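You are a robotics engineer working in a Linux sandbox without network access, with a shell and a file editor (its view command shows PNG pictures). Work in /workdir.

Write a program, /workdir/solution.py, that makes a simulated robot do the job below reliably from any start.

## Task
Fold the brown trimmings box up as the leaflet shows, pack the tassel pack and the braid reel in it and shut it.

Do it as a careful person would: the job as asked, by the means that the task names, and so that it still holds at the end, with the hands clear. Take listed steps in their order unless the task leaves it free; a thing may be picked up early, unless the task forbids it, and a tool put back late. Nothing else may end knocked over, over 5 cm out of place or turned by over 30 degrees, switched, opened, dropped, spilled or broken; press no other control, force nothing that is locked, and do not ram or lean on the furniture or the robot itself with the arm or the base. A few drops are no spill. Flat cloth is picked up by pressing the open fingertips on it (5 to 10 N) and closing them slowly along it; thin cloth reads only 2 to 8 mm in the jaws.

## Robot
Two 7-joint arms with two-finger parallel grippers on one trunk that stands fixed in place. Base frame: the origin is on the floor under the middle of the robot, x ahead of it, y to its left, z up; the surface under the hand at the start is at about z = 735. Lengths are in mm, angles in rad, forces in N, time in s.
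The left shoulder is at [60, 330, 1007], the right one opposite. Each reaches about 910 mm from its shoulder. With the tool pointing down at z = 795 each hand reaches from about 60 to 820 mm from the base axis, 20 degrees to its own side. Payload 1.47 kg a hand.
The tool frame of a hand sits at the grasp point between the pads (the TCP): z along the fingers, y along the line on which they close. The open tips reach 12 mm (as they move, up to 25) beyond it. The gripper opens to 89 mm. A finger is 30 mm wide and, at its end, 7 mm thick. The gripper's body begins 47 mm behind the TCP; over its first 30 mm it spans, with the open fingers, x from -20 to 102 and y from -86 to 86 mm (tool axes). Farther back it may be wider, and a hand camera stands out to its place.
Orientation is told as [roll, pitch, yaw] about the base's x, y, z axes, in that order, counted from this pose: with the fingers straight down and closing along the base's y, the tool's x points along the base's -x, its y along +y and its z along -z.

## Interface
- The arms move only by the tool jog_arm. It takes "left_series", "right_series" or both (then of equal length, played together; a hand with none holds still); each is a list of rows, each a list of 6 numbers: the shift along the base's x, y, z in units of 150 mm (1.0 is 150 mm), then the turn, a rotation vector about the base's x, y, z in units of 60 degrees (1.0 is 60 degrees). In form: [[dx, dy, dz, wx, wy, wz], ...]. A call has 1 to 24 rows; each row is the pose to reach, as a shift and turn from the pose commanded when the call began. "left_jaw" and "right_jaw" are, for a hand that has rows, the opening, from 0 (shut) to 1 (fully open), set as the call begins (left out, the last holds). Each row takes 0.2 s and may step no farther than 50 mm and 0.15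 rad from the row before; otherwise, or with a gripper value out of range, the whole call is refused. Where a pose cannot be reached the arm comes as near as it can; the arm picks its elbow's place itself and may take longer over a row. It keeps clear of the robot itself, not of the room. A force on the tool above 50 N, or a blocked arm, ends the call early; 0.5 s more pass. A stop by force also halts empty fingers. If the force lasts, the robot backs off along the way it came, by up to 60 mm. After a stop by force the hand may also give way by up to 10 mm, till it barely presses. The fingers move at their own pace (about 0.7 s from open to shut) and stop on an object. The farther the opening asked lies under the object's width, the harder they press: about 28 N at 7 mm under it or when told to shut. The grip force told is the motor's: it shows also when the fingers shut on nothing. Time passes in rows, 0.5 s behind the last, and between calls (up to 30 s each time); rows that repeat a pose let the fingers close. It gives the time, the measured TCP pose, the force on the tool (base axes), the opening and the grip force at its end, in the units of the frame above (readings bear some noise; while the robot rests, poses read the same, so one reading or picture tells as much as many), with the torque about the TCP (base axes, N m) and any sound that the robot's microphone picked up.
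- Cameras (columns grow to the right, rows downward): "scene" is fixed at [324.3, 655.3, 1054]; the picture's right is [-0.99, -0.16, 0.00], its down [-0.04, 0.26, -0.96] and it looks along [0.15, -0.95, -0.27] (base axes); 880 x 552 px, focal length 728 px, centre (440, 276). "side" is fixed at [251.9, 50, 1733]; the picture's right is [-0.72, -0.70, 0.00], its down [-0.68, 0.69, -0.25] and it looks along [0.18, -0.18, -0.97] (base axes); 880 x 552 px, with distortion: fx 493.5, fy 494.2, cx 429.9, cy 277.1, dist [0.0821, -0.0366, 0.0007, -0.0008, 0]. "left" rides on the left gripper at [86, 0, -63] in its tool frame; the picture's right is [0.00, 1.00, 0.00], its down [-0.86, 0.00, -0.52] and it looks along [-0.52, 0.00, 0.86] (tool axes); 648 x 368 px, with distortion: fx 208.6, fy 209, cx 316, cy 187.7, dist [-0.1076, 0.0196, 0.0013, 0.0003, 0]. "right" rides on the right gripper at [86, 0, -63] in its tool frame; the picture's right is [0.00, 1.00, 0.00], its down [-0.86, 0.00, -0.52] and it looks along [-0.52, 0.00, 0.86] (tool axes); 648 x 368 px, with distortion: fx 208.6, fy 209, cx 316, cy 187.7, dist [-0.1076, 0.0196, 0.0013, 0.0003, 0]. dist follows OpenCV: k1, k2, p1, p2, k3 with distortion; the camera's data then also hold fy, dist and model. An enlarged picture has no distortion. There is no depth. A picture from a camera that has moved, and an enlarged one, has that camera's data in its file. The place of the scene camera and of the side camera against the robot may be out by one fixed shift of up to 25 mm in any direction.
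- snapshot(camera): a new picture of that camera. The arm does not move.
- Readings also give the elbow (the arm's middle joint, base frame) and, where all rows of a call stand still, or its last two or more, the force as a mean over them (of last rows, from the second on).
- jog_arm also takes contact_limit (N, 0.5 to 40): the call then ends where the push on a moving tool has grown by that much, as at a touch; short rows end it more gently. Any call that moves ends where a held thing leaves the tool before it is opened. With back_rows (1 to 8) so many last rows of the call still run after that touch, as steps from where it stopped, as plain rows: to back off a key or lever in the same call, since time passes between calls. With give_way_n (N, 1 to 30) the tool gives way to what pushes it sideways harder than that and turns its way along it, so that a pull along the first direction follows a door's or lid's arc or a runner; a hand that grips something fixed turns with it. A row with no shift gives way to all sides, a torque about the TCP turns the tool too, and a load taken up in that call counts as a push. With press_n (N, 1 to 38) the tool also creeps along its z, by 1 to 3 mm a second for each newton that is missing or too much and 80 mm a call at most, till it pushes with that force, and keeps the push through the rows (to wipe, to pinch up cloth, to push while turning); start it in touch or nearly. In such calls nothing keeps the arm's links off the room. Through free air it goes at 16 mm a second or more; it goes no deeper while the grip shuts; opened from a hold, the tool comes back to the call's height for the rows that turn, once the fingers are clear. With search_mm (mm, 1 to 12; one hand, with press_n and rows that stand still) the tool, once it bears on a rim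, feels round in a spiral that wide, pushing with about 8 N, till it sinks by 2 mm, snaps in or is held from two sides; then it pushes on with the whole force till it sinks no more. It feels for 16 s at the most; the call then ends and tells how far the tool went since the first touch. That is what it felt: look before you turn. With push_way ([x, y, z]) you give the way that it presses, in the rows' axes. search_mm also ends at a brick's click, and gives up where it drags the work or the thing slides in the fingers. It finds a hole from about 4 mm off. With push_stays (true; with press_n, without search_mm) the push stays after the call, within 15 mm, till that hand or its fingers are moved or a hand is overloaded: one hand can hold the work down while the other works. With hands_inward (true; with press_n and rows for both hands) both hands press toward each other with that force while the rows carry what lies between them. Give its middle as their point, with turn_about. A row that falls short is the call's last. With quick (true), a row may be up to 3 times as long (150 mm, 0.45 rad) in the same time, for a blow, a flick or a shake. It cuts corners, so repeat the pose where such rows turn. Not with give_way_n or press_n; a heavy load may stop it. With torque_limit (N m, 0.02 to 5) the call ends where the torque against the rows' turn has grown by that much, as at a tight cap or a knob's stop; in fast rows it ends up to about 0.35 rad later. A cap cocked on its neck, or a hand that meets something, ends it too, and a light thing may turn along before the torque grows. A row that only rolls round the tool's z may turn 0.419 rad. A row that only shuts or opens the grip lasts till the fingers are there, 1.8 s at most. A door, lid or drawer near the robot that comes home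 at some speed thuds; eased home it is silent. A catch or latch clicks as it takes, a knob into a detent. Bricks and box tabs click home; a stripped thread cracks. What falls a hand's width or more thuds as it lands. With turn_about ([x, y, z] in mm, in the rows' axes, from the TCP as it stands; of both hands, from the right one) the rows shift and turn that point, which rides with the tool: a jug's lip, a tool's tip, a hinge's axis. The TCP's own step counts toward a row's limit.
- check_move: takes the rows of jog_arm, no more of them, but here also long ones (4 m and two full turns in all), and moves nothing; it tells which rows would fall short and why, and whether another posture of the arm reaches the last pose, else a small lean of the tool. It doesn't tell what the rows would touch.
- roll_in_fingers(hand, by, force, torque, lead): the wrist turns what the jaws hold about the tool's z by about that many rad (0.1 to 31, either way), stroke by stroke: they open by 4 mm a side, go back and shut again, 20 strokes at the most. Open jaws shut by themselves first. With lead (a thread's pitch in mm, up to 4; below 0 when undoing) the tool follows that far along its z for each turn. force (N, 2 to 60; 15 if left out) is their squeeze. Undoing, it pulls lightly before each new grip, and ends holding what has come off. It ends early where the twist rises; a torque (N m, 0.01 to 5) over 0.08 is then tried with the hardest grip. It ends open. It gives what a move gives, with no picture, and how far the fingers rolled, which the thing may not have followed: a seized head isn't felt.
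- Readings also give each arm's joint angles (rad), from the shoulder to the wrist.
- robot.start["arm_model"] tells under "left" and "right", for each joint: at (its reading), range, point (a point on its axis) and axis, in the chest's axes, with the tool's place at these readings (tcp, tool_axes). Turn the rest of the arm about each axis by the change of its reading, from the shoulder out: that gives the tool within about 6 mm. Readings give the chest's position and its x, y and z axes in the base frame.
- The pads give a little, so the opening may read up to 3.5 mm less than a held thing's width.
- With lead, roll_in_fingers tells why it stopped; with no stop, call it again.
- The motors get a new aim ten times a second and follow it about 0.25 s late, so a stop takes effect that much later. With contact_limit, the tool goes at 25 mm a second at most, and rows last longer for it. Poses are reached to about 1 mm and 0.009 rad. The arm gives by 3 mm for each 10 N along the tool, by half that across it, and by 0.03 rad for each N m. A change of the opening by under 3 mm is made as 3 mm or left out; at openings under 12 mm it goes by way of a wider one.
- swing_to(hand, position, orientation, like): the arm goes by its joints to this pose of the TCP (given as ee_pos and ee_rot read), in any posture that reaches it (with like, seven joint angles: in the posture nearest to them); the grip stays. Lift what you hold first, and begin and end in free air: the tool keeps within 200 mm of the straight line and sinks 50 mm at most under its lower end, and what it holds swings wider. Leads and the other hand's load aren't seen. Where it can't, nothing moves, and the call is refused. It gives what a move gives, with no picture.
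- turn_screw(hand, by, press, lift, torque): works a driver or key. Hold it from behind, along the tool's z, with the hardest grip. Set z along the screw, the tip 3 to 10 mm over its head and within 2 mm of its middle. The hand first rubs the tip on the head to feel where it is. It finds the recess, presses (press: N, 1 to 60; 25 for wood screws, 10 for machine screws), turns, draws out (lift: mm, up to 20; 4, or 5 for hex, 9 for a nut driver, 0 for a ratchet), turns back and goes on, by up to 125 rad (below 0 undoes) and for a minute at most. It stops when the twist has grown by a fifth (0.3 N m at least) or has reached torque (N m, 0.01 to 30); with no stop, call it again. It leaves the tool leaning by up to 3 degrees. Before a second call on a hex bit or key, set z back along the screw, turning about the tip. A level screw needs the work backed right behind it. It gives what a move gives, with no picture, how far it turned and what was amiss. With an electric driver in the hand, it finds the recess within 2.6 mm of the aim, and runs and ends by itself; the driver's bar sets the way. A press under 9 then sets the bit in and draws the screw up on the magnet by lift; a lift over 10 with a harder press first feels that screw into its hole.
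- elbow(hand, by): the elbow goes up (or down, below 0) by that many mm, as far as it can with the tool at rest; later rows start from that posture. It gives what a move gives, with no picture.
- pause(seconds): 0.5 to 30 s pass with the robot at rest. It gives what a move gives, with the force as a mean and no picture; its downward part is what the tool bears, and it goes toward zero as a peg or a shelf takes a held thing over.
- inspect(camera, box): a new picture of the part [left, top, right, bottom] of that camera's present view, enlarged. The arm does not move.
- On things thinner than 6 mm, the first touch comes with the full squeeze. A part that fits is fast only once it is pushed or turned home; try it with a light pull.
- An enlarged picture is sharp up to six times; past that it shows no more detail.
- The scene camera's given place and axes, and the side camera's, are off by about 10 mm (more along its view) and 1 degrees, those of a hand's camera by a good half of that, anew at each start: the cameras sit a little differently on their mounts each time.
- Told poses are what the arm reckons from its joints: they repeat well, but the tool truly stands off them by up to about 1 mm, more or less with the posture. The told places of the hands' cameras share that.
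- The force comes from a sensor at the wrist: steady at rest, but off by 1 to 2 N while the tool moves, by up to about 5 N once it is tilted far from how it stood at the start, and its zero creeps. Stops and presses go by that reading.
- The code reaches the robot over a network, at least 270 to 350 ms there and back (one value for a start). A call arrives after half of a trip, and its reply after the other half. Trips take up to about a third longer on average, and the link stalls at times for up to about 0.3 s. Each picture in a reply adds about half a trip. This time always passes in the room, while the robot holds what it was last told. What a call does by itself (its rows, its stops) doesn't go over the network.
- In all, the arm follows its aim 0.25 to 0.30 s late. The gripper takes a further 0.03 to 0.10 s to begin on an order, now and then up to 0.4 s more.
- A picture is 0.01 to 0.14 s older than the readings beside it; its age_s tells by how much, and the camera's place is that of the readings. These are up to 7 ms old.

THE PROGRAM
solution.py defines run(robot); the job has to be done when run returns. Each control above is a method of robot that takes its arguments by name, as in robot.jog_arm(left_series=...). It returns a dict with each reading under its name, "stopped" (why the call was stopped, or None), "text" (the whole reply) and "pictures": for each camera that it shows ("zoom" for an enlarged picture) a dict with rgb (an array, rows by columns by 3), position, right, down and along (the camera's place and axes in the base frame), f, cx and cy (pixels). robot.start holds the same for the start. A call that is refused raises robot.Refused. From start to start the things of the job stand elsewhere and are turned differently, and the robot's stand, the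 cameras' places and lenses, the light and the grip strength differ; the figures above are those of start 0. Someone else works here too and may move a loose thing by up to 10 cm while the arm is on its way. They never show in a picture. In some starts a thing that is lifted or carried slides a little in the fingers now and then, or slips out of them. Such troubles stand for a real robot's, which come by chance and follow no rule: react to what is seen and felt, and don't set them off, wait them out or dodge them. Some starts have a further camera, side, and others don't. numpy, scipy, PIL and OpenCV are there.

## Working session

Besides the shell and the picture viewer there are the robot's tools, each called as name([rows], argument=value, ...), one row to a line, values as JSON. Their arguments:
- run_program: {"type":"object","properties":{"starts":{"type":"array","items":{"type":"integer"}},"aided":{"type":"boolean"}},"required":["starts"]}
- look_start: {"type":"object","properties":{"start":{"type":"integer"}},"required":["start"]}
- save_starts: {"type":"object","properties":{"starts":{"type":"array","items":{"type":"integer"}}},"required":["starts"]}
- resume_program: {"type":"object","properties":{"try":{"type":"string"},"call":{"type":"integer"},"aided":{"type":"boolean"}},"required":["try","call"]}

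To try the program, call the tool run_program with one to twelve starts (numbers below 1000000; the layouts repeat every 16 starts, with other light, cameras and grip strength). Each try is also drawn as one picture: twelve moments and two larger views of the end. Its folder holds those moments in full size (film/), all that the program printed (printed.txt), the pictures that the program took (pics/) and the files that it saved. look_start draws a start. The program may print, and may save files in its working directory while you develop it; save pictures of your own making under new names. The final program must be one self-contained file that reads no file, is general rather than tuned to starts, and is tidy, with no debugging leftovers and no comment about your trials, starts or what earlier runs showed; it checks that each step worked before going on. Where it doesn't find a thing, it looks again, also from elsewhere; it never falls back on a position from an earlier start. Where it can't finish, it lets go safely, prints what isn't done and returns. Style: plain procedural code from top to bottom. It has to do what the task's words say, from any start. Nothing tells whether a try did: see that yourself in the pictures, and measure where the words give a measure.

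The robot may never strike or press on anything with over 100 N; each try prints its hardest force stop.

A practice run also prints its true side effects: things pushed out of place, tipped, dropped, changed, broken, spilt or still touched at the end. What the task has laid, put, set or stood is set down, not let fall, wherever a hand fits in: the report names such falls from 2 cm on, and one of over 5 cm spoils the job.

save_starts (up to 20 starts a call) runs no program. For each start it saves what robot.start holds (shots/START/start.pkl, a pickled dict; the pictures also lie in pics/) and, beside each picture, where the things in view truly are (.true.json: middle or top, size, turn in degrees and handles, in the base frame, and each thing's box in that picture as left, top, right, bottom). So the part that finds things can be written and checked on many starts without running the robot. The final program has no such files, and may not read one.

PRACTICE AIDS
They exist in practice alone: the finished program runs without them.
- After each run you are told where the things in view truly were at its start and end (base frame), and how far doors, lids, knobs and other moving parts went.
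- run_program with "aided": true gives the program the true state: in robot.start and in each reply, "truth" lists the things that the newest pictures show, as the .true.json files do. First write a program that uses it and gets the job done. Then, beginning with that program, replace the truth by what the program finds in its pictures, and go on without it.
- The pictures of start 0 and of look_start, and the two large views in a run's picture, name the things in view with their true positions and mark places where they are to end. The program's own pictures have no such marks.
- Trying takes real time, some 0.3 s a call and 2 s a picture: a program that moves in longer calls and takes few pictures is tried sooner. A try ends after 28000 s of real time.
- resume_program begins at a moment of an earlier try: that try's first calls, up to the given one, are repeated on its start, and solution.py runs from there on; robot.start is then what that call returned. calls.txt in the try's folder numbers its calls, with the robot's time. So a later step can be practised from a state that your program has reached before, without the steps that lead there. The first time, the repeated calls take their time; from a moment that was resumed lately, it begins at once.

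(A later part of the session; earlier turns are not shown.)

run_program(starts=[35,24,37,18], aided=true)

```text
start 35: the program ran to its end; ended at 415 s after 213 calls; force stops 0; side effects: none; picture: runs/034_start35/film.png
truly, at the start (base frame, mm): brown trimmings box middle [395.0, -239.0, 736.0], turned -166.0 degrees; tassel pack middle [330.0, 106.0, 752.0], turned 101.0 degrees; brown trimmings box inside top [396.0, -240.0, 738.0], turned -166.0 degrees; braid reel middle [425.0, 114.0, 752.0], turned 85.0 degrees; brown trimmings box back wall middle [421.0, -340.0, 736.0], turned to -0.0 degrees (shut 90.0, open 0.0); brown trimmings box left back ear middle [536.0, -308.0, 736.0], turned to 0.0 degrees (shut 90.0, open 0.0); brown trimmings box lid middle [446.0, -436.0, 736.0], turned to 0.0 degrees (shut 90.0, open 0.0); brown trimmings box left side middle [511.0, -209.0, 736.0], turned to -0.0 degrees (shut 90.0, open 0.0); brown trimmings box left lid wing middle [551.0, -412.0, 736.0], turned to 0.0 degrees (shut 90.0, open 0.0); brown trimmings box right back ear middle [306.0, -368.0, 736.0], turned to 0.0 degrees (shut 90.0, open 0.0); trimmings board middle [375.0, 110.0, 739.0], turned 95.0 degrees; brown trimmings box right lid wing middle [342.0, -466.0, 736.0], turned to 0.0 degrees (shut 90.0, open 0.0); brown trimmings box right side middle [280.0, -269.0, 736.0], turned to -0.0 degrees (shut 90.0, open 0.0); brown trimmings box lid flap middle [470.0, -527.0, 736.0], turned to 0.0 degrees (shut 90.0, open 0.0); brown trimmings box front wall middle [369.0, -138.0, 736.0], turned to -0.0 degrees (shut 90.0, open 0.0); brown trimmings box left front ear middle [485.0, -110.0, 736.0], turned to -0.0 degrees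 (shut 90.0, open 0.0)
truly, at the end (base frame, mm): brown trimmings box middle [425.0, -199.0, 736.0], turned -179.0 degrees; tassel pack middle [330.0, 106.0, 752.0], turned 101.0 degrees; brown trimmings box inside top [425.0, -201.0, 738.0], turned -179.0 degrees; braid reel middle [425.0, 114.0, 752.0], turned 85.0 degrees; brown trimmings box inner wall middle [424.0, -115.0, 795.0], turned to 54.8 degrees (shut 90.0, open 0.0); brown trimmings box wall top middle [424.0, -88.0, 783.0], turned to 53.8 degrees (shut 90.0, open 0.0); brown trimmings box front wall middle [424.0, -105.0, 758.0], turned to 50.7 degrees (shut 90.0, open 0.0); brown trimmings box right front ear middle [361.0, -124.0, 765.0], turned to 85.8 degrees (shut 90.0, open 0.0); brown trimmings box left back ear middle [489.0, -277.0, 764.0], turned to 78.6 degrees (shut 90.0, open 0.0); brown trimmings box right back ear middle [362.0, -279.0, 765.0], turned to 78.5 degrees (shut 90.0, open 0.0); brown trimmings box left front ear middle [487.0, -123.0, 764.0], turned to 86.7 degrees (shut 90.0, open 0.0); brown trimmings box back wall middle [426.0, -303.0, 737.0], turned to 0.2 degrees (shut 90.0, open 0.0); brown trimmings box lid middle [427.0, -402.0, 737.0], turned to -0.2 degrees (shut 90.0, open 0.0); brown trimmings box right side middle [332.0, -200.0, 764.0], turned to 88.1 degrees (shut 90.0, open 0.0); brown trimmings box left side middle [517.0, -198.0, 764.0], turned to 89.3 degrees (shut 90.0, open 0.0); brown trimmings box left lid wing middle [535.0, -404.0, 737.0], turned to 0.0 degrees (shut 90.0, open 0.0)
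truly, parts that move: brown trimmings box back wall turns from 90 (shut) to 0 (open) degrees: -0 at the start, -0 to 0.4 on the way, 0.2 at the end; brown trimmings box left back ear turns from 90 (shut) to 0 (open) degrees: 0 at the start, -40.3 to 135.3 on the way, 78.6 at the end; brown trimmings box lid turns from 90 (shut) to 0 (open) degrees: 0 at the start, -0.4 to 0 on the way, -0.2 at the end; brown trimmings box left side turns from 90 (shut) to 0 (open) degrees: -0 at the start, -0 to 149.9 on the way, 89.3 at the end; brown trimmings box left lid wing turns from 90 (shut) to 0 (open) degrees: 0 at the start, 0 to 0 on the way, 0 at the end; brown trimmings box right back ear turns from 90 (shut) to 0 (open) degrees: 0 at the start, -30.1 to 135.3 on the way, 78.5 at the end; brown trimmings box right lid wing turns from 90 (shut) to 0 (open) degrees: 0 at the start, 0 to 0.1 on the way, 0.1 at the end; brown trimmings box right side turns from 90 (shut) to 0 (open) degrees: -0 at the start, -0 to 147.4 on the way, 88.1 at the end

start 24: the program ran to its end; ended at 441 s after 220 calls; force stops 0; side effects: none; picture: runs/034_start24/film.png
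truly, at the start (base frame, mm): brown trimmings box middle [360.0, -148.0, 736.0], turned 176.0 degrees; tassel pack middle [472.0, 211.0, 752.0], turned -116.0 degrees; brown trimmings box inside top [360.0, -150.0, 738.0], turned 176.0 degrees; braid reel middle [391.0, 262.0, 752.0], turned -132.0 degrees; trimmings board middle [434.0, 235.0, 739.0], turned -122.0 degrees; brown trimmings box left side middle [479.0, -157.0, 736.0], turned to -0.0 degrees (shut 90.0, open 0.0); brown trimmings box left front ear middle [486.0, -54.0, 736.0], turned to -0.0 degrees (shut 90.0, open 0.0); brown trimmings box left back ear middle [472.0, -259.0, 736.0], turned to 0.0 degrees (shut 90.0, open 0.0); brown trimmings box front wall middle [368.0, -44.0, 736.0], turned to -0.0 degrees (shut 90.0, open 0.0); brown trimmings box back wall middle [353.0, -252.0, 736.0], turned to -0.0 degrees (shut 90.0, open 0.0); brown trimmings box wall top middle [370.0, -13.0, 736.0], turned to -0.0 degrees (shut 90.0, open 0.0); brown trimmings box inner wall middle [372.0, 17.0, 736.0], turned to -0.0 degrees (shut 90.0, open 0.0); brown trimmings box right side middle [242.0, -140.0, 736.0], turned to -0.0 degrees (shut 90.0, open 0.0); box folding leaflet middle [735.0, -96.0, 868.0], turned -79.0 degrees; brown trimmings box right front ear middle [249.0, -38.0, 736.0], turned to -0.0 degrees (shut 90.0, open 0.0); brown trimmings box left lid wing middle [454.0, -362.0, 736.0], turned to 0.0 degrees (shut 90.0, open 0.0)
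truly, at the end (base frame, mm): brown trimmings box middle [405.0, -136.0, 736.0], turned -180.0 degrees; tassel pack middle [472.0, 211.0, 752.0], turned -116.0 degrees; brown trimmings box inside top [405.0, -138.0, 738.0], turned -180.0 degrees; braid reel middle [391.0, 262.0, 752.0], turned -132.0 degrees; brown trimmings box left back ear middle [468.0, -214.0, 764.0], turned to 79.4 degrees (shut 90.0, open 0.0); brown trimmings box right back ear middle [342.0, -215.0, 765.0], turned to 78.6 degrees (shut 90.0, open 0.0); brown trimmings box lid flap middle [406.0, -434.0, 737.0], turned to 0.0 degrees (shut 90.0, open 0.0); brown trimmings box back wall middle [405.0, -240.0, 737.0], turned to 0.2 degrees (shut 90.0, open 0.0); brown trimmings box left side middle [496.0, -136.0, 764.0], turned to 89.5 degrees (shut 90.0, open 0.0); brown trimmings box right side middle [313.0, -137.0, 764.0], turned to 88.9 degrees (shut 90.0, open 0.0); brown trimmings box inner wall middle [404.0, -52.0, 795.0], turned to 56.7 degrees (shut 90.0, open 0.0); brown trimmings box lid middle [406.0, -339.0, 737.0], turned to -0.2 degrees (shut 90.0, open 0.0); brown trimmings box left front ear middle [467.0, -61.0, 764.0], turned to 86.9 degrees (shut 90.0, open 0.0); brown trimmings box right front ear middle [342.0, -61.0, 765.0], turned to 86.4 degrees (shut 90.0, open 0.0); brown trimmings box wall top middle [404.0, -26.0, 783.0], turned to 52.5 degrees (shut 90.0, open 0.0); brown trimmings box front wall middle [404.0, -42.0, 758.0], turned to 51.1 degrees (shut 90.0, open 0.0)
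truly, parts that move: brown trimmings box left side turns from 90 (shut) to 0 (open) degrees: -0 at the start, -0 to 150.3 on the way, 89.5 at the end; brown trimmings box left front ear turns from 90 (shut) to 0 (open) degrees: -0 at the start, -42.2 to 144.9 on the way, 86.9 at the end; brown trimmings box left back ear turns from 90 (shut) to 0 (open) degrees: 0 at the start, -42.2 to 135.7 on the way, 79.4 at the end; brown trimmings box front wall turns from 90 (shut) to 0 (open) degrees: -0 at the start, -0 to 90.5 on the way, 51.1 at the end; brown trimmings box back wall turns from 90 (shut) to 0 (open) degrees: -0 at the start, -0 to 0.4 on the way, 0.2 at the end; brown trimmings box wall top turns from 90 (shut) to 0 (open) degrees: -0 at the start, -0 to 96.3 on the way, 52.5 at the end; brown trimmings box inner wall turns from 90 (shut) to 0 (open) degrees: -0 at the start, -0.2 to 98.1 on the way, 56.7 at the end; brown trimmings box right side turns from 90 (shut) to 0 (open) degrees: -0 at the start, -0 to 149.1 on the way, 88.9 at the end

start 37: the program ran to its end; ended at 571 s after 284 calls; force stops 2, the hardest at 58 N; side effects: none; picture: runs/034_start37/film.png
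truly, at the start (base frame, mm): brown trimmings box middle [334.0, -139.0, 736.0], turned -165.0 degrees; tassel pack middle [401.0, 252.0, 752.0], turned -19.0 degrees; brown trimmings box inside top [334.0, -140.0, 738.0], turned -165.0 degrees; braid reel middle [360.0, 166.0, 752.0], turned -35.0 degrees; brown trimmings box left lid wing middle [492.0, -310.0, 736.0], turned to 0.0 degrees (shut 90.0, open 0.0); box folding leaflet middle [725.0, -187.0, 868.0], turned -85.0 degrees; trimmings board middle [382.0, 212.0, 739.0], turned -25.0 degrees; brown trimmings box left back ear middle [475.0, -207.0, 736.0], turned to 0.0 degrees (shut 90.0, open 0.0); brown trimmings box lid middle [387.0, -335.0, 736.0], turned to 0.0 degrees (shut 90.0, open 0.0); brown trimmings box lid flap middle [411.0, -426.0, 736.0], turned to 0.0 degrees (shut 90.0, open 0.0); brown trimmings box back wall middle [361.0, -239.0, 736.0], turned to -0.0 degrees (shut 90.0, open 0.0); brown trimmings box left side middle [449.0, -108.0, 736.0], turned to -0.0 degrees (shut 90.0, open 0.0); brown trimmings box right lid wing middle [283.0, -366.0, 736.0], turned to 0.0 degrees (shut 90.0, open 0.0); brown trimmings box left front ear middle [422.0, -9.0, 736.0], turned to -0.0 degrees (shut 90.0, open 0.0); brown trimmings box right back ear middle [246.0, -269.0, 736.0], turned to 0.0 degrees (shut 90.0, open 0.0); brown trimmings box inner wall middle [291.0, 21.0, 736.0], turned to -0.0 degrees (shut 90.0, open 0.0)
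truly, at the end (base frame, mm): brown trimmings box middle [389.0, -158.0, 736.0], turned 178.0 degrees; tassel pack middle [401.0, 252.0, 752.0], turned -19.0 degrees; brown trimmings box inside top [389.0, -160.0, 738.0], turned 178.0 degrees; braid reel middle [360.0, 166.0, 752.0], turned -35.0 degrees; brown trimmings box inner wall middle [393.0, -58.0, 792.0], turned to 41.4 degrees (shut 90.0, open 0.0); brown trimmings box wall top middle [393.0, -37.0, 771.0], turned to 63.9 degrees (shut 90.0, open 0.0); brown trimmings box front wall middle [393.0, -59.0, 752.0], turned to 34.3 degrees (shut 90.0, open 0.0); brown trimmings box right front ear middle [329.0, -80.0, 764.0], turned to 84.7 degrees (shut 90.0, open 0.0); brown trimmings box right back ear middle [324.0, -235.0, 764.0], turned to 78.0 degrees (shut 90.0, open 0.0); brown trimmings box left back ear middle [451.0, -241.0, 765.0], turned to 75.6 degrees (shut 90.0, open 0.0); brown trimmings box left front ear middle [455.0, -84.0, 765.0], turned to 84.9 degrees (shut 90.0, open 0.0); brown trimmings box back wall middle [386.0, -262.0, 739.0], turned to 4.8 degrees (shut 90.0, open 0.0); brown trimmings box lid middle [383.0, -361.0, 746.0], turned to -0.7 degrees (shut 90.0, open 0.0); brown trimmings box right lid wing middle [297.0, -360.0, 767.0], turned to 93.8 degrees (shut 90.0, open 0.0); brown trimmings box left lid wing middle [469.0, -365.0, 767.0], turned to 92.3 degrees (shut 90.0, open 0.0); brown trimmings box right side middle [298.0, -155.0, 764.0], turned to 89.3 degrees (shut 90.0, open 0.0)
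truly, parts that move: brown trimmings box left lid wing turns from 90 (shut) to 0 (open) degrees: 0 at the start, 0 to 154.8 on the way, 92.3 at the end; brown trimmings box left back ear turns from 90 (shut) to 0 (open) degrees: 0 at the start, -27.9 to 132.5 on the way, 75.6 at the end; brown trimmings box lid turns from 90 (shut) to 0 (open) degrees: 0 at the start, -1.1 to 10.8 on the way, -0.7 at the end; brown trimmings box lid flap turns from 90 (shut) to 0 (open) degrees: 0 at the start, 0 to 97.9 on the way, 50.2 at the end; brown trimmings box back wall turns from 90 (shut) to 0 (open) degrees: -0 at the start, -0.1 to 82 on the way, 4.8 at the end; brown trimmings box left side turns from 90 (shut) to 0 (open) degrees: -0 at the start, -0 to 146.9 on the way, 87.9 at the end; brown trimmings box right lid wing turns from 90 (shut) to 0 (open) degrees: 0 at the start, 0 to 157.7 on the way, 93.8 at the end; brown trimmings box left front ear turns from 90 (shut) to 0 (open) degrees: -0 at the start, -27.9 to 144.8 on the way, 84.9 at the end

start 18: the program ran to its end; ended at 655 s after 336 calls; force stops 0; side effects: none; picture: runs/034_start18/film.png
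truly, at the start (base frame, mm): brown trimmings box middle [489.0, -172.0, 736.0], turned -179.0 degrees; tassel pack middle [478.0, 175.0, 752.0], turned -102.0 degrees; brown trimmings box inside top [489.0, -173.0, 738.0], turned -179.0 degrees; braid reel middle [387.0, 204.0, 752.0], turned -118.0 degrees; trimmings board middle [435.0, 189.0, 739.0], turned -108.0 degrees; brown trimmings box front wall middle [488.0, -67.0, 736.0], turned to -0.0 degrees (shut 90.0, open 0.0); brown trimmings box right side middle [370.0, -173.0, 736.0], turned to -0.0 degrees (shut 90.0, open 0.0); brown trimmings box right front ear middle [369.0, -70.0, 736.0], turned to -0.0 degrees (shut 90.0, open 0.0); brown trimmings box wall top middle [488.0, -36.0, 736.0], turned to -0.0 degrees (shut 90.0, open 0.0); brown trimmings box inner wall middle [488.0, -6.0, 736.0], turned to -0.0 degrees (shut 90.0, open 0.0); brown trimmings box back wall middle [490.0, -276.0, 736.0], turned to -0.0 degrees (shut 90.0, open 0.0); brown trimmings box right back ear middle [371.0, -275.0, 736.0], turned to 0.0 degrees (shut 90.0, open 0.0); brown trimmings box left side middle [609.0, -170.0, 736.0], turned to -0.0 degrees (shut 90.0, open 0.0); brown trimmings box left front ear middle [607.0, -68.0, 736.0], turned to -0.0 degrees (shut 90.0, open 0.0); brown trimmings box left back ear middle [609.0, -273.0, 736.0], turned to 0.0 degrees (shut 90.0, open 0.0); brown trimmings box lid middle [491.0, -375.0, 736.0], turned to 0.0 degrees (shut 90.0, open 0.0)
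truly, at the end (base frame, mm): brown trimmings box middle [489.0, -149.0, 736.0], turned -180.0 degrees; tassel pack middle [478.0, 175.0, 752.0], turned -102.0 degrees; brown trimmings box inside top [489.0, -151.0, 738.0], turned -180.0 degrees; braid reel middle [387.0, 204.0, 752.0], turned -118.0 degrees; brown trimmings box lid middle [489.0, -334.0, 803.0], turned to -0.7 degrees (shut 90.0, open 0.0); brown trimmings box inner wall middle [489.0, -57.0, 789.0], turned to 63.6 degrees (shut 90.0, open 0.0); brown trimmings box lid flap middle [490.0, -398.0, 862.0], turned to 51.0 degrees (shut 90.0, open 0.0); brown trimmings box left lid wing middle [575.0, -326.0, 822.0], turned to 92.9 degrees (shut 90.0, open 0.0); brown trimmings box right lid wing middle [404.0, -326.0, 822.0], turned to 93.5 degrees (shut 90.0, open 0.0); brown trimmings box wall top middle [489.0, -31.0, 776.0], turned to 54.1 degrees (shut 90.0, open 0.0); brown trimmings box front wall middle [489.0, -52.0, 754.0], turned to 40.3 degrees (shut 90.0, open 0.0); brown trimmings box back wall middle [489.0, -250.0, 751.0], turned to 31.9 degrees (shut 90.0, open 0.0); brown trimmings box right front ear middle [424.0, -73.0, 767.0], turned to 84.1 degrees (shut 90.0, open 0.0); brown trimmings box right back ear middle [424.0, -228.0, 767.0], turned to 79.3 degrees (shut 90.0, open 0.0); brown trimmings box left back ear middle [552.0, -225.0, 764.0], turned to 84.2 degrees (shut 90.0, open 0.0); brown trimmings box left front ear middle [551.0, -74.0, 764.0], turned to 85.5 degrees (shut 90.0, open 0.0)
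truly, parts that move: brown trimmings box front wall turns from 90 (shut) to 0 (open) degrees: -0 at the start, -0 to 90.5 on the way, 40.3 at the end; brown trimmings box right side turns from 90 (shut) to 0 (open) degrees: -0 at the start, -0 to 147.2 on the way, 84.3 at the end; brown trimmings box right front ear turns from 90 (shut) to 0 (open) degrees: -0 at the start, -29.3 to 143.9 on the way, 84.1 at the end; brown trimmings box wall top turns from 90 (shut) to 0 (open) degrees: -0 at the start, -0 to 96.4 on the way, 54.1 at the end; brown trimmings box inner wall turns from 90 (shut) to 0 (open) degrees: -0 at the start, -0.3 to 107.8 on the way, 63.6 at the end; brown trimmings box back wall turns from 90 (shut) to 0 (open) degrees: -0 at the start, -0.3 to 82.7 on the way, 31.9 at the end; brown trimmings box right back ear turns from 90 (shut) to 0 (open) degrees: 0 at the start, -29.2 to 136.5 on the way, 79.3 at the end; brown trimmings box left side turns from 90 (shut) to 0 (open) degrees: -0 at the start, -0 to 151.5 on the way, 89.2 at the end
```

```bash
cd /workdir; ls; ls runs | tail -20; cat build.sh; cat fr.sh; cat sum.sh; wc -l src/*.py
```

```text
build.sh
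e1.py
fr.sh
geo.pkl
geo.py
h1.py
k1.py
k2.py
last.sh
lib.py
log.txt
mk.sh
mont.py
pics
prim.py
rect.py
runs
shots
solution.py
src
start0
sum.sh
tail.py
top.py
tr.py
v
028_start0
029_start0
029_start14
029_start6
029_start8
029_start9
030_start8
031_start8
032_start17
032_start21
032_start30
032_start31
033_start19
033_start38
033_start46
033_start47
034_start18
034_start24
034_start35
034_start37
# sh build.sh [dev parts...]
cd /workdir/src; cat a_head.py b_motion.py $(ls c_*.py 2>/dev/null) d_steps.py "$@" > ../solution.py; cd ..; python3 -c "import solution"
grep -E "roll_over|press_tabs|SAY|NOW|heard|LOOK.*(front wall|wall top)" runs/$1/log.txt | sed 's/fold_front.//; s/the force on the tool passed.*//; s/press_tabs_home/P/; s/roll_over/R/; s/the force on the tool changed.*/touch/;s/  */ /g; s/ wall=/=/g;s/far /f./g;s/near /n./g;s/back ear/be/g;s/front ear/fe/g; s/; the commanded.*//' | cut -c1-150
# summary of the newest batch
cd /workdir; n=${1:-$(ls runs | tail -1 | cut -d_ -f1)}
for d in runs/${n}_*; do echo == $d; grep -E "THING|PROBE|NOW|LOOK.*=|REFUSED|real sec|Error|heard|passed its|blocked|out of reach|SAY" $d/log.txt | sed 's/  */ /g; s/ wall=/=/g;s/far /f./g;s/near /n./g;s/back ear/be/g;s/front ear/fe/g' | cut -c1-${2:-220}; done
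   64 src/a_head.py
  199 src/b_motion.py
  456 src/d_steps.py
   69 src/dev_log.py
    8 src/dev_resume.py
   13 src/dev_truth.py
    4 src/dev_x.py
  813 total
```

```bash
cd /workdir; cat src/a_head.py src/b_motion.py
```

```text
"""Fold the trimmings box, pack the tassel pack and the braid reel in it, and shut it.

Lengths are in mm and angles in degrees. Places on the box are given in its own frame:
the origin lies on the table under the middle of its floor, u points away from the robot,
v toward the front wall (the robot's left) and z up.
"""
import cv2
import numpy as np
from scipy.optimize import least_squares
from scipy.spatial.transform import Rotation

HANDS = ("left", "right")
TABLE = 735.0
UP = np.array([0.0, 0.0, 1.0])
POINTING_DOWN = np.diag([-1.0, 1.0, -1.0])

# The width at which each thing is gripped, its height, its place in the box and the yaw of the hand.
THINGS = {"tassel pack": (45, 16, (0, -36), 180), "braid reel": (56, 17, (0, 24), 270)}

state = {}


# ---------------------------------------------------------------- geometry

def vec(*values):
    return np.array(values, float)


def cos_sin(angle):
    return np.cos(np.radians(angle)), np.sin(np.radians(angle))


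def turned(axis, angle):
    return Rotation.from_rotvec(np.radians(angle) * vec(*axis)).as_matrix()


def wrist(yaw, to_v=0, to_u=0):
    """The turn of a hand: its yaw, then how far its wrist leans toward +v and toward +u."""
    return turned((0, 1, 0), to_u) @ turned((1, 0, 0), -to_v) @ turned(UP, yaw)


def to_base(points, frame=None):
    """Points of a frame (x, y, yaw) that lies on the table, by default the box's."""
    x, y, yaw = state["box"] if frame is None else frame
    return np.asarray(points, float) @ turned(UP, yaw).T + (x, y, TABLE)


def to_box(points):
    x, y, yaw = state["box"]
    return (np.asarray(points, float) - (x, y, TABLE)) @ turned(UP, yaw)


def tip_length(opening):
    """How far the fingertips reach beyond the TCP."""
    return np.sqrt(55 ** 2 - (opening / 2 - 9) ** 2) - 29.9


def aim(point, turn, flank=0, opening=0, frame=None):
    """The TCP pose that puts the fingertips, or a flank of theirs along the tool's x, at a point."""
    frame = state["box"] if frame is None else frame
    axes = turned(UP, frame[2]) @ turn @ POINTING_DOWN
    return to_base(point, frame) - axes @ (flank, 0, tip_length(opening)), axes


# ---------------------------------------------------------------- moving the arms

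def call(control, **arguments):
    reply = getattr(state["robot"], control)(**arguments)
    if "left_ee_pos" in reply:
        state["reading"] = reply
    state["clicks"] += sum(line.count("click") for line in reply["text"].splitlines() if line.startswith("heard"))
    return reply


def measured(hand):
    reading = state["reading"]
    axes = Rotation.from_euler("xyz", reading[hand + "_ee_rot"]).as_matrix() @ POINTING_DOWN
    return vec(*reading[hand + "_ee_pos"]), axes


def opening_of(hand):
    return state["reading"][hand + "_gripper_width"]


def force_on(hand):
    return vec(*state["reading"][hand + "_wrist_force"])


def fingertip(hand):
    position, axes = measured(hand)
    return position + axes[:, 2] * tip_length(opening_of(hand))


def forward(hand, joints):
    """The TCP pose at these joint angles, with a point on each joint's axis and that axis."""
    model = state["arms"][hand]
    turn, shift, points, axes = np.eye(3), state["chest"], [], []
    for axis, point, change in zip(model["axis"], model["point"], np.subtract(joints, model["at"])):
        points.append(turn @ point + shift)
        axes.append(turn @ axis)
        step = turned(axis, np.degrees(change))
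        shift = shift + turn @ (point - step @ point)
        turn = turn @ step
    return turn @ model["tcp"] + shift, turn @ np.transpose(model["tool_axes"]), np.array(points), np.array(axes)


def posture(hand, pose):
    """Joint angles for a pose, elbow up and well inside the joints' ranges; None if there are none."""
    model = state["arms"][hand]
    low, high = np.transpose(model["range"])
    way = pose[0] - model["point"][0]
    bearing = np.arctan2(way[1], way[0])
    roll = (np.arctan2(-pose[1][1, 0], -pose[1][0, 0]) - bearing) % (2 * np.pi) - np.pi
    mirror = 1 if hand == "left" else -1
    rolls = [roll] if abs(roll) < 1.9 else [roll, roll - np.sign(roll) * 2 * np.pi]
    free = [0, 1, 3, 4, 5, 6]
    best, best_margin = None, 0.0
    for swivel in (0.0, 0.3, -0.3, 0.6, -0.6):
        for roll in rolls:
            joints = vec(-mirror * bearing, 0, swivel, 1.6, 0, 1.2, mirror * roll)
            for _ in range(30):
                position, axes, points, hinges = forward(hand, joints)
                miss = np.r_[(pose[0] - position) / 300, Rotation.from_matrix(pose[1] @ axes.T).as_rotvec()]
                if np.linalg.norm(miss) < 1e-3:
                    margin = np.minimum(joints - low, high - joints).min() - 0.2 * abs(swivel)
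                    if margin > best_margin:
                        best, best_margin = joints, margin
                    break
                slope = np.r_[np.cross(hinges, position - points).T / 300, hinges.T][:, free]
                step = np.linalg.solve(slope.T @ slope + 1e-3 * np.eye(6), slope.T @ miss)
                joints[free] += step * min(1, 0.4 / abs(step).max())
        if best_margin > 0.4:
            break
    return best


def give(hand, force):
    """How far the tool yields to a force, from the springiness of the joints and of the hand."""
    position, axes, points, hinges = forward(hand, state["reading"][hand + "_joint angles"])
    levers = np.cross(hinges, position + 20 * axes[:, 2] - points).T
    stiffness = vec(1.5, 1.5, 1, 1, 1, 0.8, 0.8) * 1e6
    return (levers / stiffness) @ levers.T @ force + 0.15 * (force + axes[:, 2] * (force @ axes[:, 2]))


def rows_along(paths, step):
    """Cut the hands' paths into rows that are short enough and keep in step with each other."""
    rows = {hand: [state["told"][hand]] for hand in paths}
    for index in range(max(len(path) for path in paths.values())):
        legs = {}
        for hand, path in paths.items():
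            (start, start_axes), (end, end_axes) = rows[hand][-1], path[min(index, len(path) - 1)]
            legs[hand] = start, start_axes, end - start, Rotation.from_matrix(end_axes @ start_axes.T).as_rotvec()
        count = int(max(max(np.linalg.norm(leg[2]) / step, np.linalg.norm(leg[3]) / 0.14) for leg in legs.values())) + 1
        for hand, (start, start_axes, shift, turn) in legs.items():
            for part in np.arange(1, count + 1) / count:
                rows[hand].append((start + part * shift, Rotation.from_rotvec(part * turn).as_matrix() @ start_axes))
    return {hand: poses[1:] for hand, poses in rows.items()}


def move(paths, step=40, wait=0, opening=None, **options):
    """Take hands through lists of poses. Only a touch that was asked for may end this early."""
    rows = {hand: poses + poses[-1:] * wait for hand, poses in rows_along(paths, step).items()}
    for first in range(0, max(len(poses) for poses in rows.values()), 24):
        arguments = dict(options)
        for hand, poses in rows.items():
            start, start_axes = state["told"][hand]
            arguments[hand + "_series"] = [
                np.r_[(position - start) / 150, Rotation.from_matrix(axes @ start_axes.T).as_rotvec() * 3 / np.pi].tolist()
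                for position, axes in poses[first:first + 24]]
            if opening is not None and first == 0:
                arguments[hand + "_jaw"] = min(opening / 89, 1.0)
        reply = call("jog_arm", **arguments)
        short = "out of reach" in reply["text"]
        for hand, poses in rows.items():
            state["told"][hand] = poses[first:first + 24][-1]
            if reply["stopped"] or short:
                state["told"][hand] = measured(hand)
            elif "press_n" in options:
                yielded = give(hand, force_on(hand))
                state["told"][hand] = measured(hand)[0] - yielded, state["told"][hand][1]
        if short:
            raise RuntimeError("a pose was out of reach")
        if reply["stopped"] and "contact_limit" not in options:
            raise RuntimeError(f"a move was stopped: {reply['stopped']}")
        if reply["stopped"]:
            break
    return reply


def go(hand, *poses, **options):
    return move({hand: list(poses) or [state["told"][hand]]}, **options)


def take_bearings(hand):
    """In free air the hand is where it was told to be: drop what error the bookkeeping has gathered."""
    (position, axes), (told, told_axes) = measured(hand), state["told"][hand]
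    state["told"][hand] = (position if np.linalg.norm(position - told) > 1.2 else told,
                           axes if Rotation.from_matrix(axes @ told_axes.T).magnitude() > 0.008 else told_axes)


def insist(hand, pose):
    """Make up for what the arm yields under a load."""
    for _ in range(3):
        miss = pose[0] - measured(hand)[0]
        if np.linalg.norm(miss) < 1.2 or np.linalg.norm(force_on(hand)) > 25:
            return
        go(hand, (state["told"][hand][0] + miss, pose[1]))


def press(hand, force, way, wait=4, **options):
    way = turned(UP, state["box"][2]) @ way
    return go(hand, wait=wait, press_n=force, push_way=(way / np.linalg.norm(way)).tolist(), **options)


def bear_down(hand, force, brace=(0, 0), wait=5):
    """Press down and keep it up. Creeping the way that the arm yields leaves no side force but `brace`."""
    push = turned(UP, state["box"][2]) @ (*brace, -force)
    way = give(hand, push)
    way /= np.linalg.norm(way)
    return go(hand, wait=wait, press_n=float(push @ way), push_way=way.tolist(), push_stays=True)


def rise(hands, height=100):
    """Take the load off the hands, then lift their fingertips straight up to a height over the table."""
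    paths = {}
    for hand in hands:
        position, axes = measured(hand)[0], state["told"][hand][1]
        lift = max(TABLE + height - fingertip(hand)[2], 2)
        paths[hand] = [(position + UP * part, axes) for part in (0, 2, lift)]
    move(paths)
    for hand in hands:
        take_bearings(hand)


def swing(hand, pose):
    """Go to a pose in free air, by the joints if the wrist has far to turn or the posture has drifted."""
    joints = posture(hand, pose)
    if joints is None:
        raise RuntimeError("a pose was out of reach")
    if abs(joints - state["reading"][hand + "_joint angles"]).max() > 0.3:
        orientation = Rotation.from_matrix(pose[1] @ POINTING_DOWN).as_euler("xyz")
        reply = call("swing_to", hand=hand, position=pose[0].tolist(), orientation=orientation.tolist(),
                     like=joints.tolist())
        state["told"][hand] = measured(hand) if reply["stopped"] else pose
        if reply["stopped"]:
            raise RuntimeError(f"a move was stopped: {reply['stopped']}")
    elif not (np.allclose(pose[0], state["told"][hand][0]) and np.allclose(pose[1], state["told"][hand][1])):
        go(hand, pose)


def travel(poses, opening=None):
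    """Bring the hands through free air to poses that lie well apart; large turns are made once they are there."""
    paths = {}
    for hand, (position, axes) in poses.items():
        present = state["told"][hand][1]
        near = Rotation.from_matrix(axes @ present.T).magnitude() < 0.7
        paths[hand] = [(position, axes if near else present)]
    move(paths, step=48, opening=opening)
    for hand, pose in poses.items():
        swing(hand, pose)
        take_bearings(hand)
```

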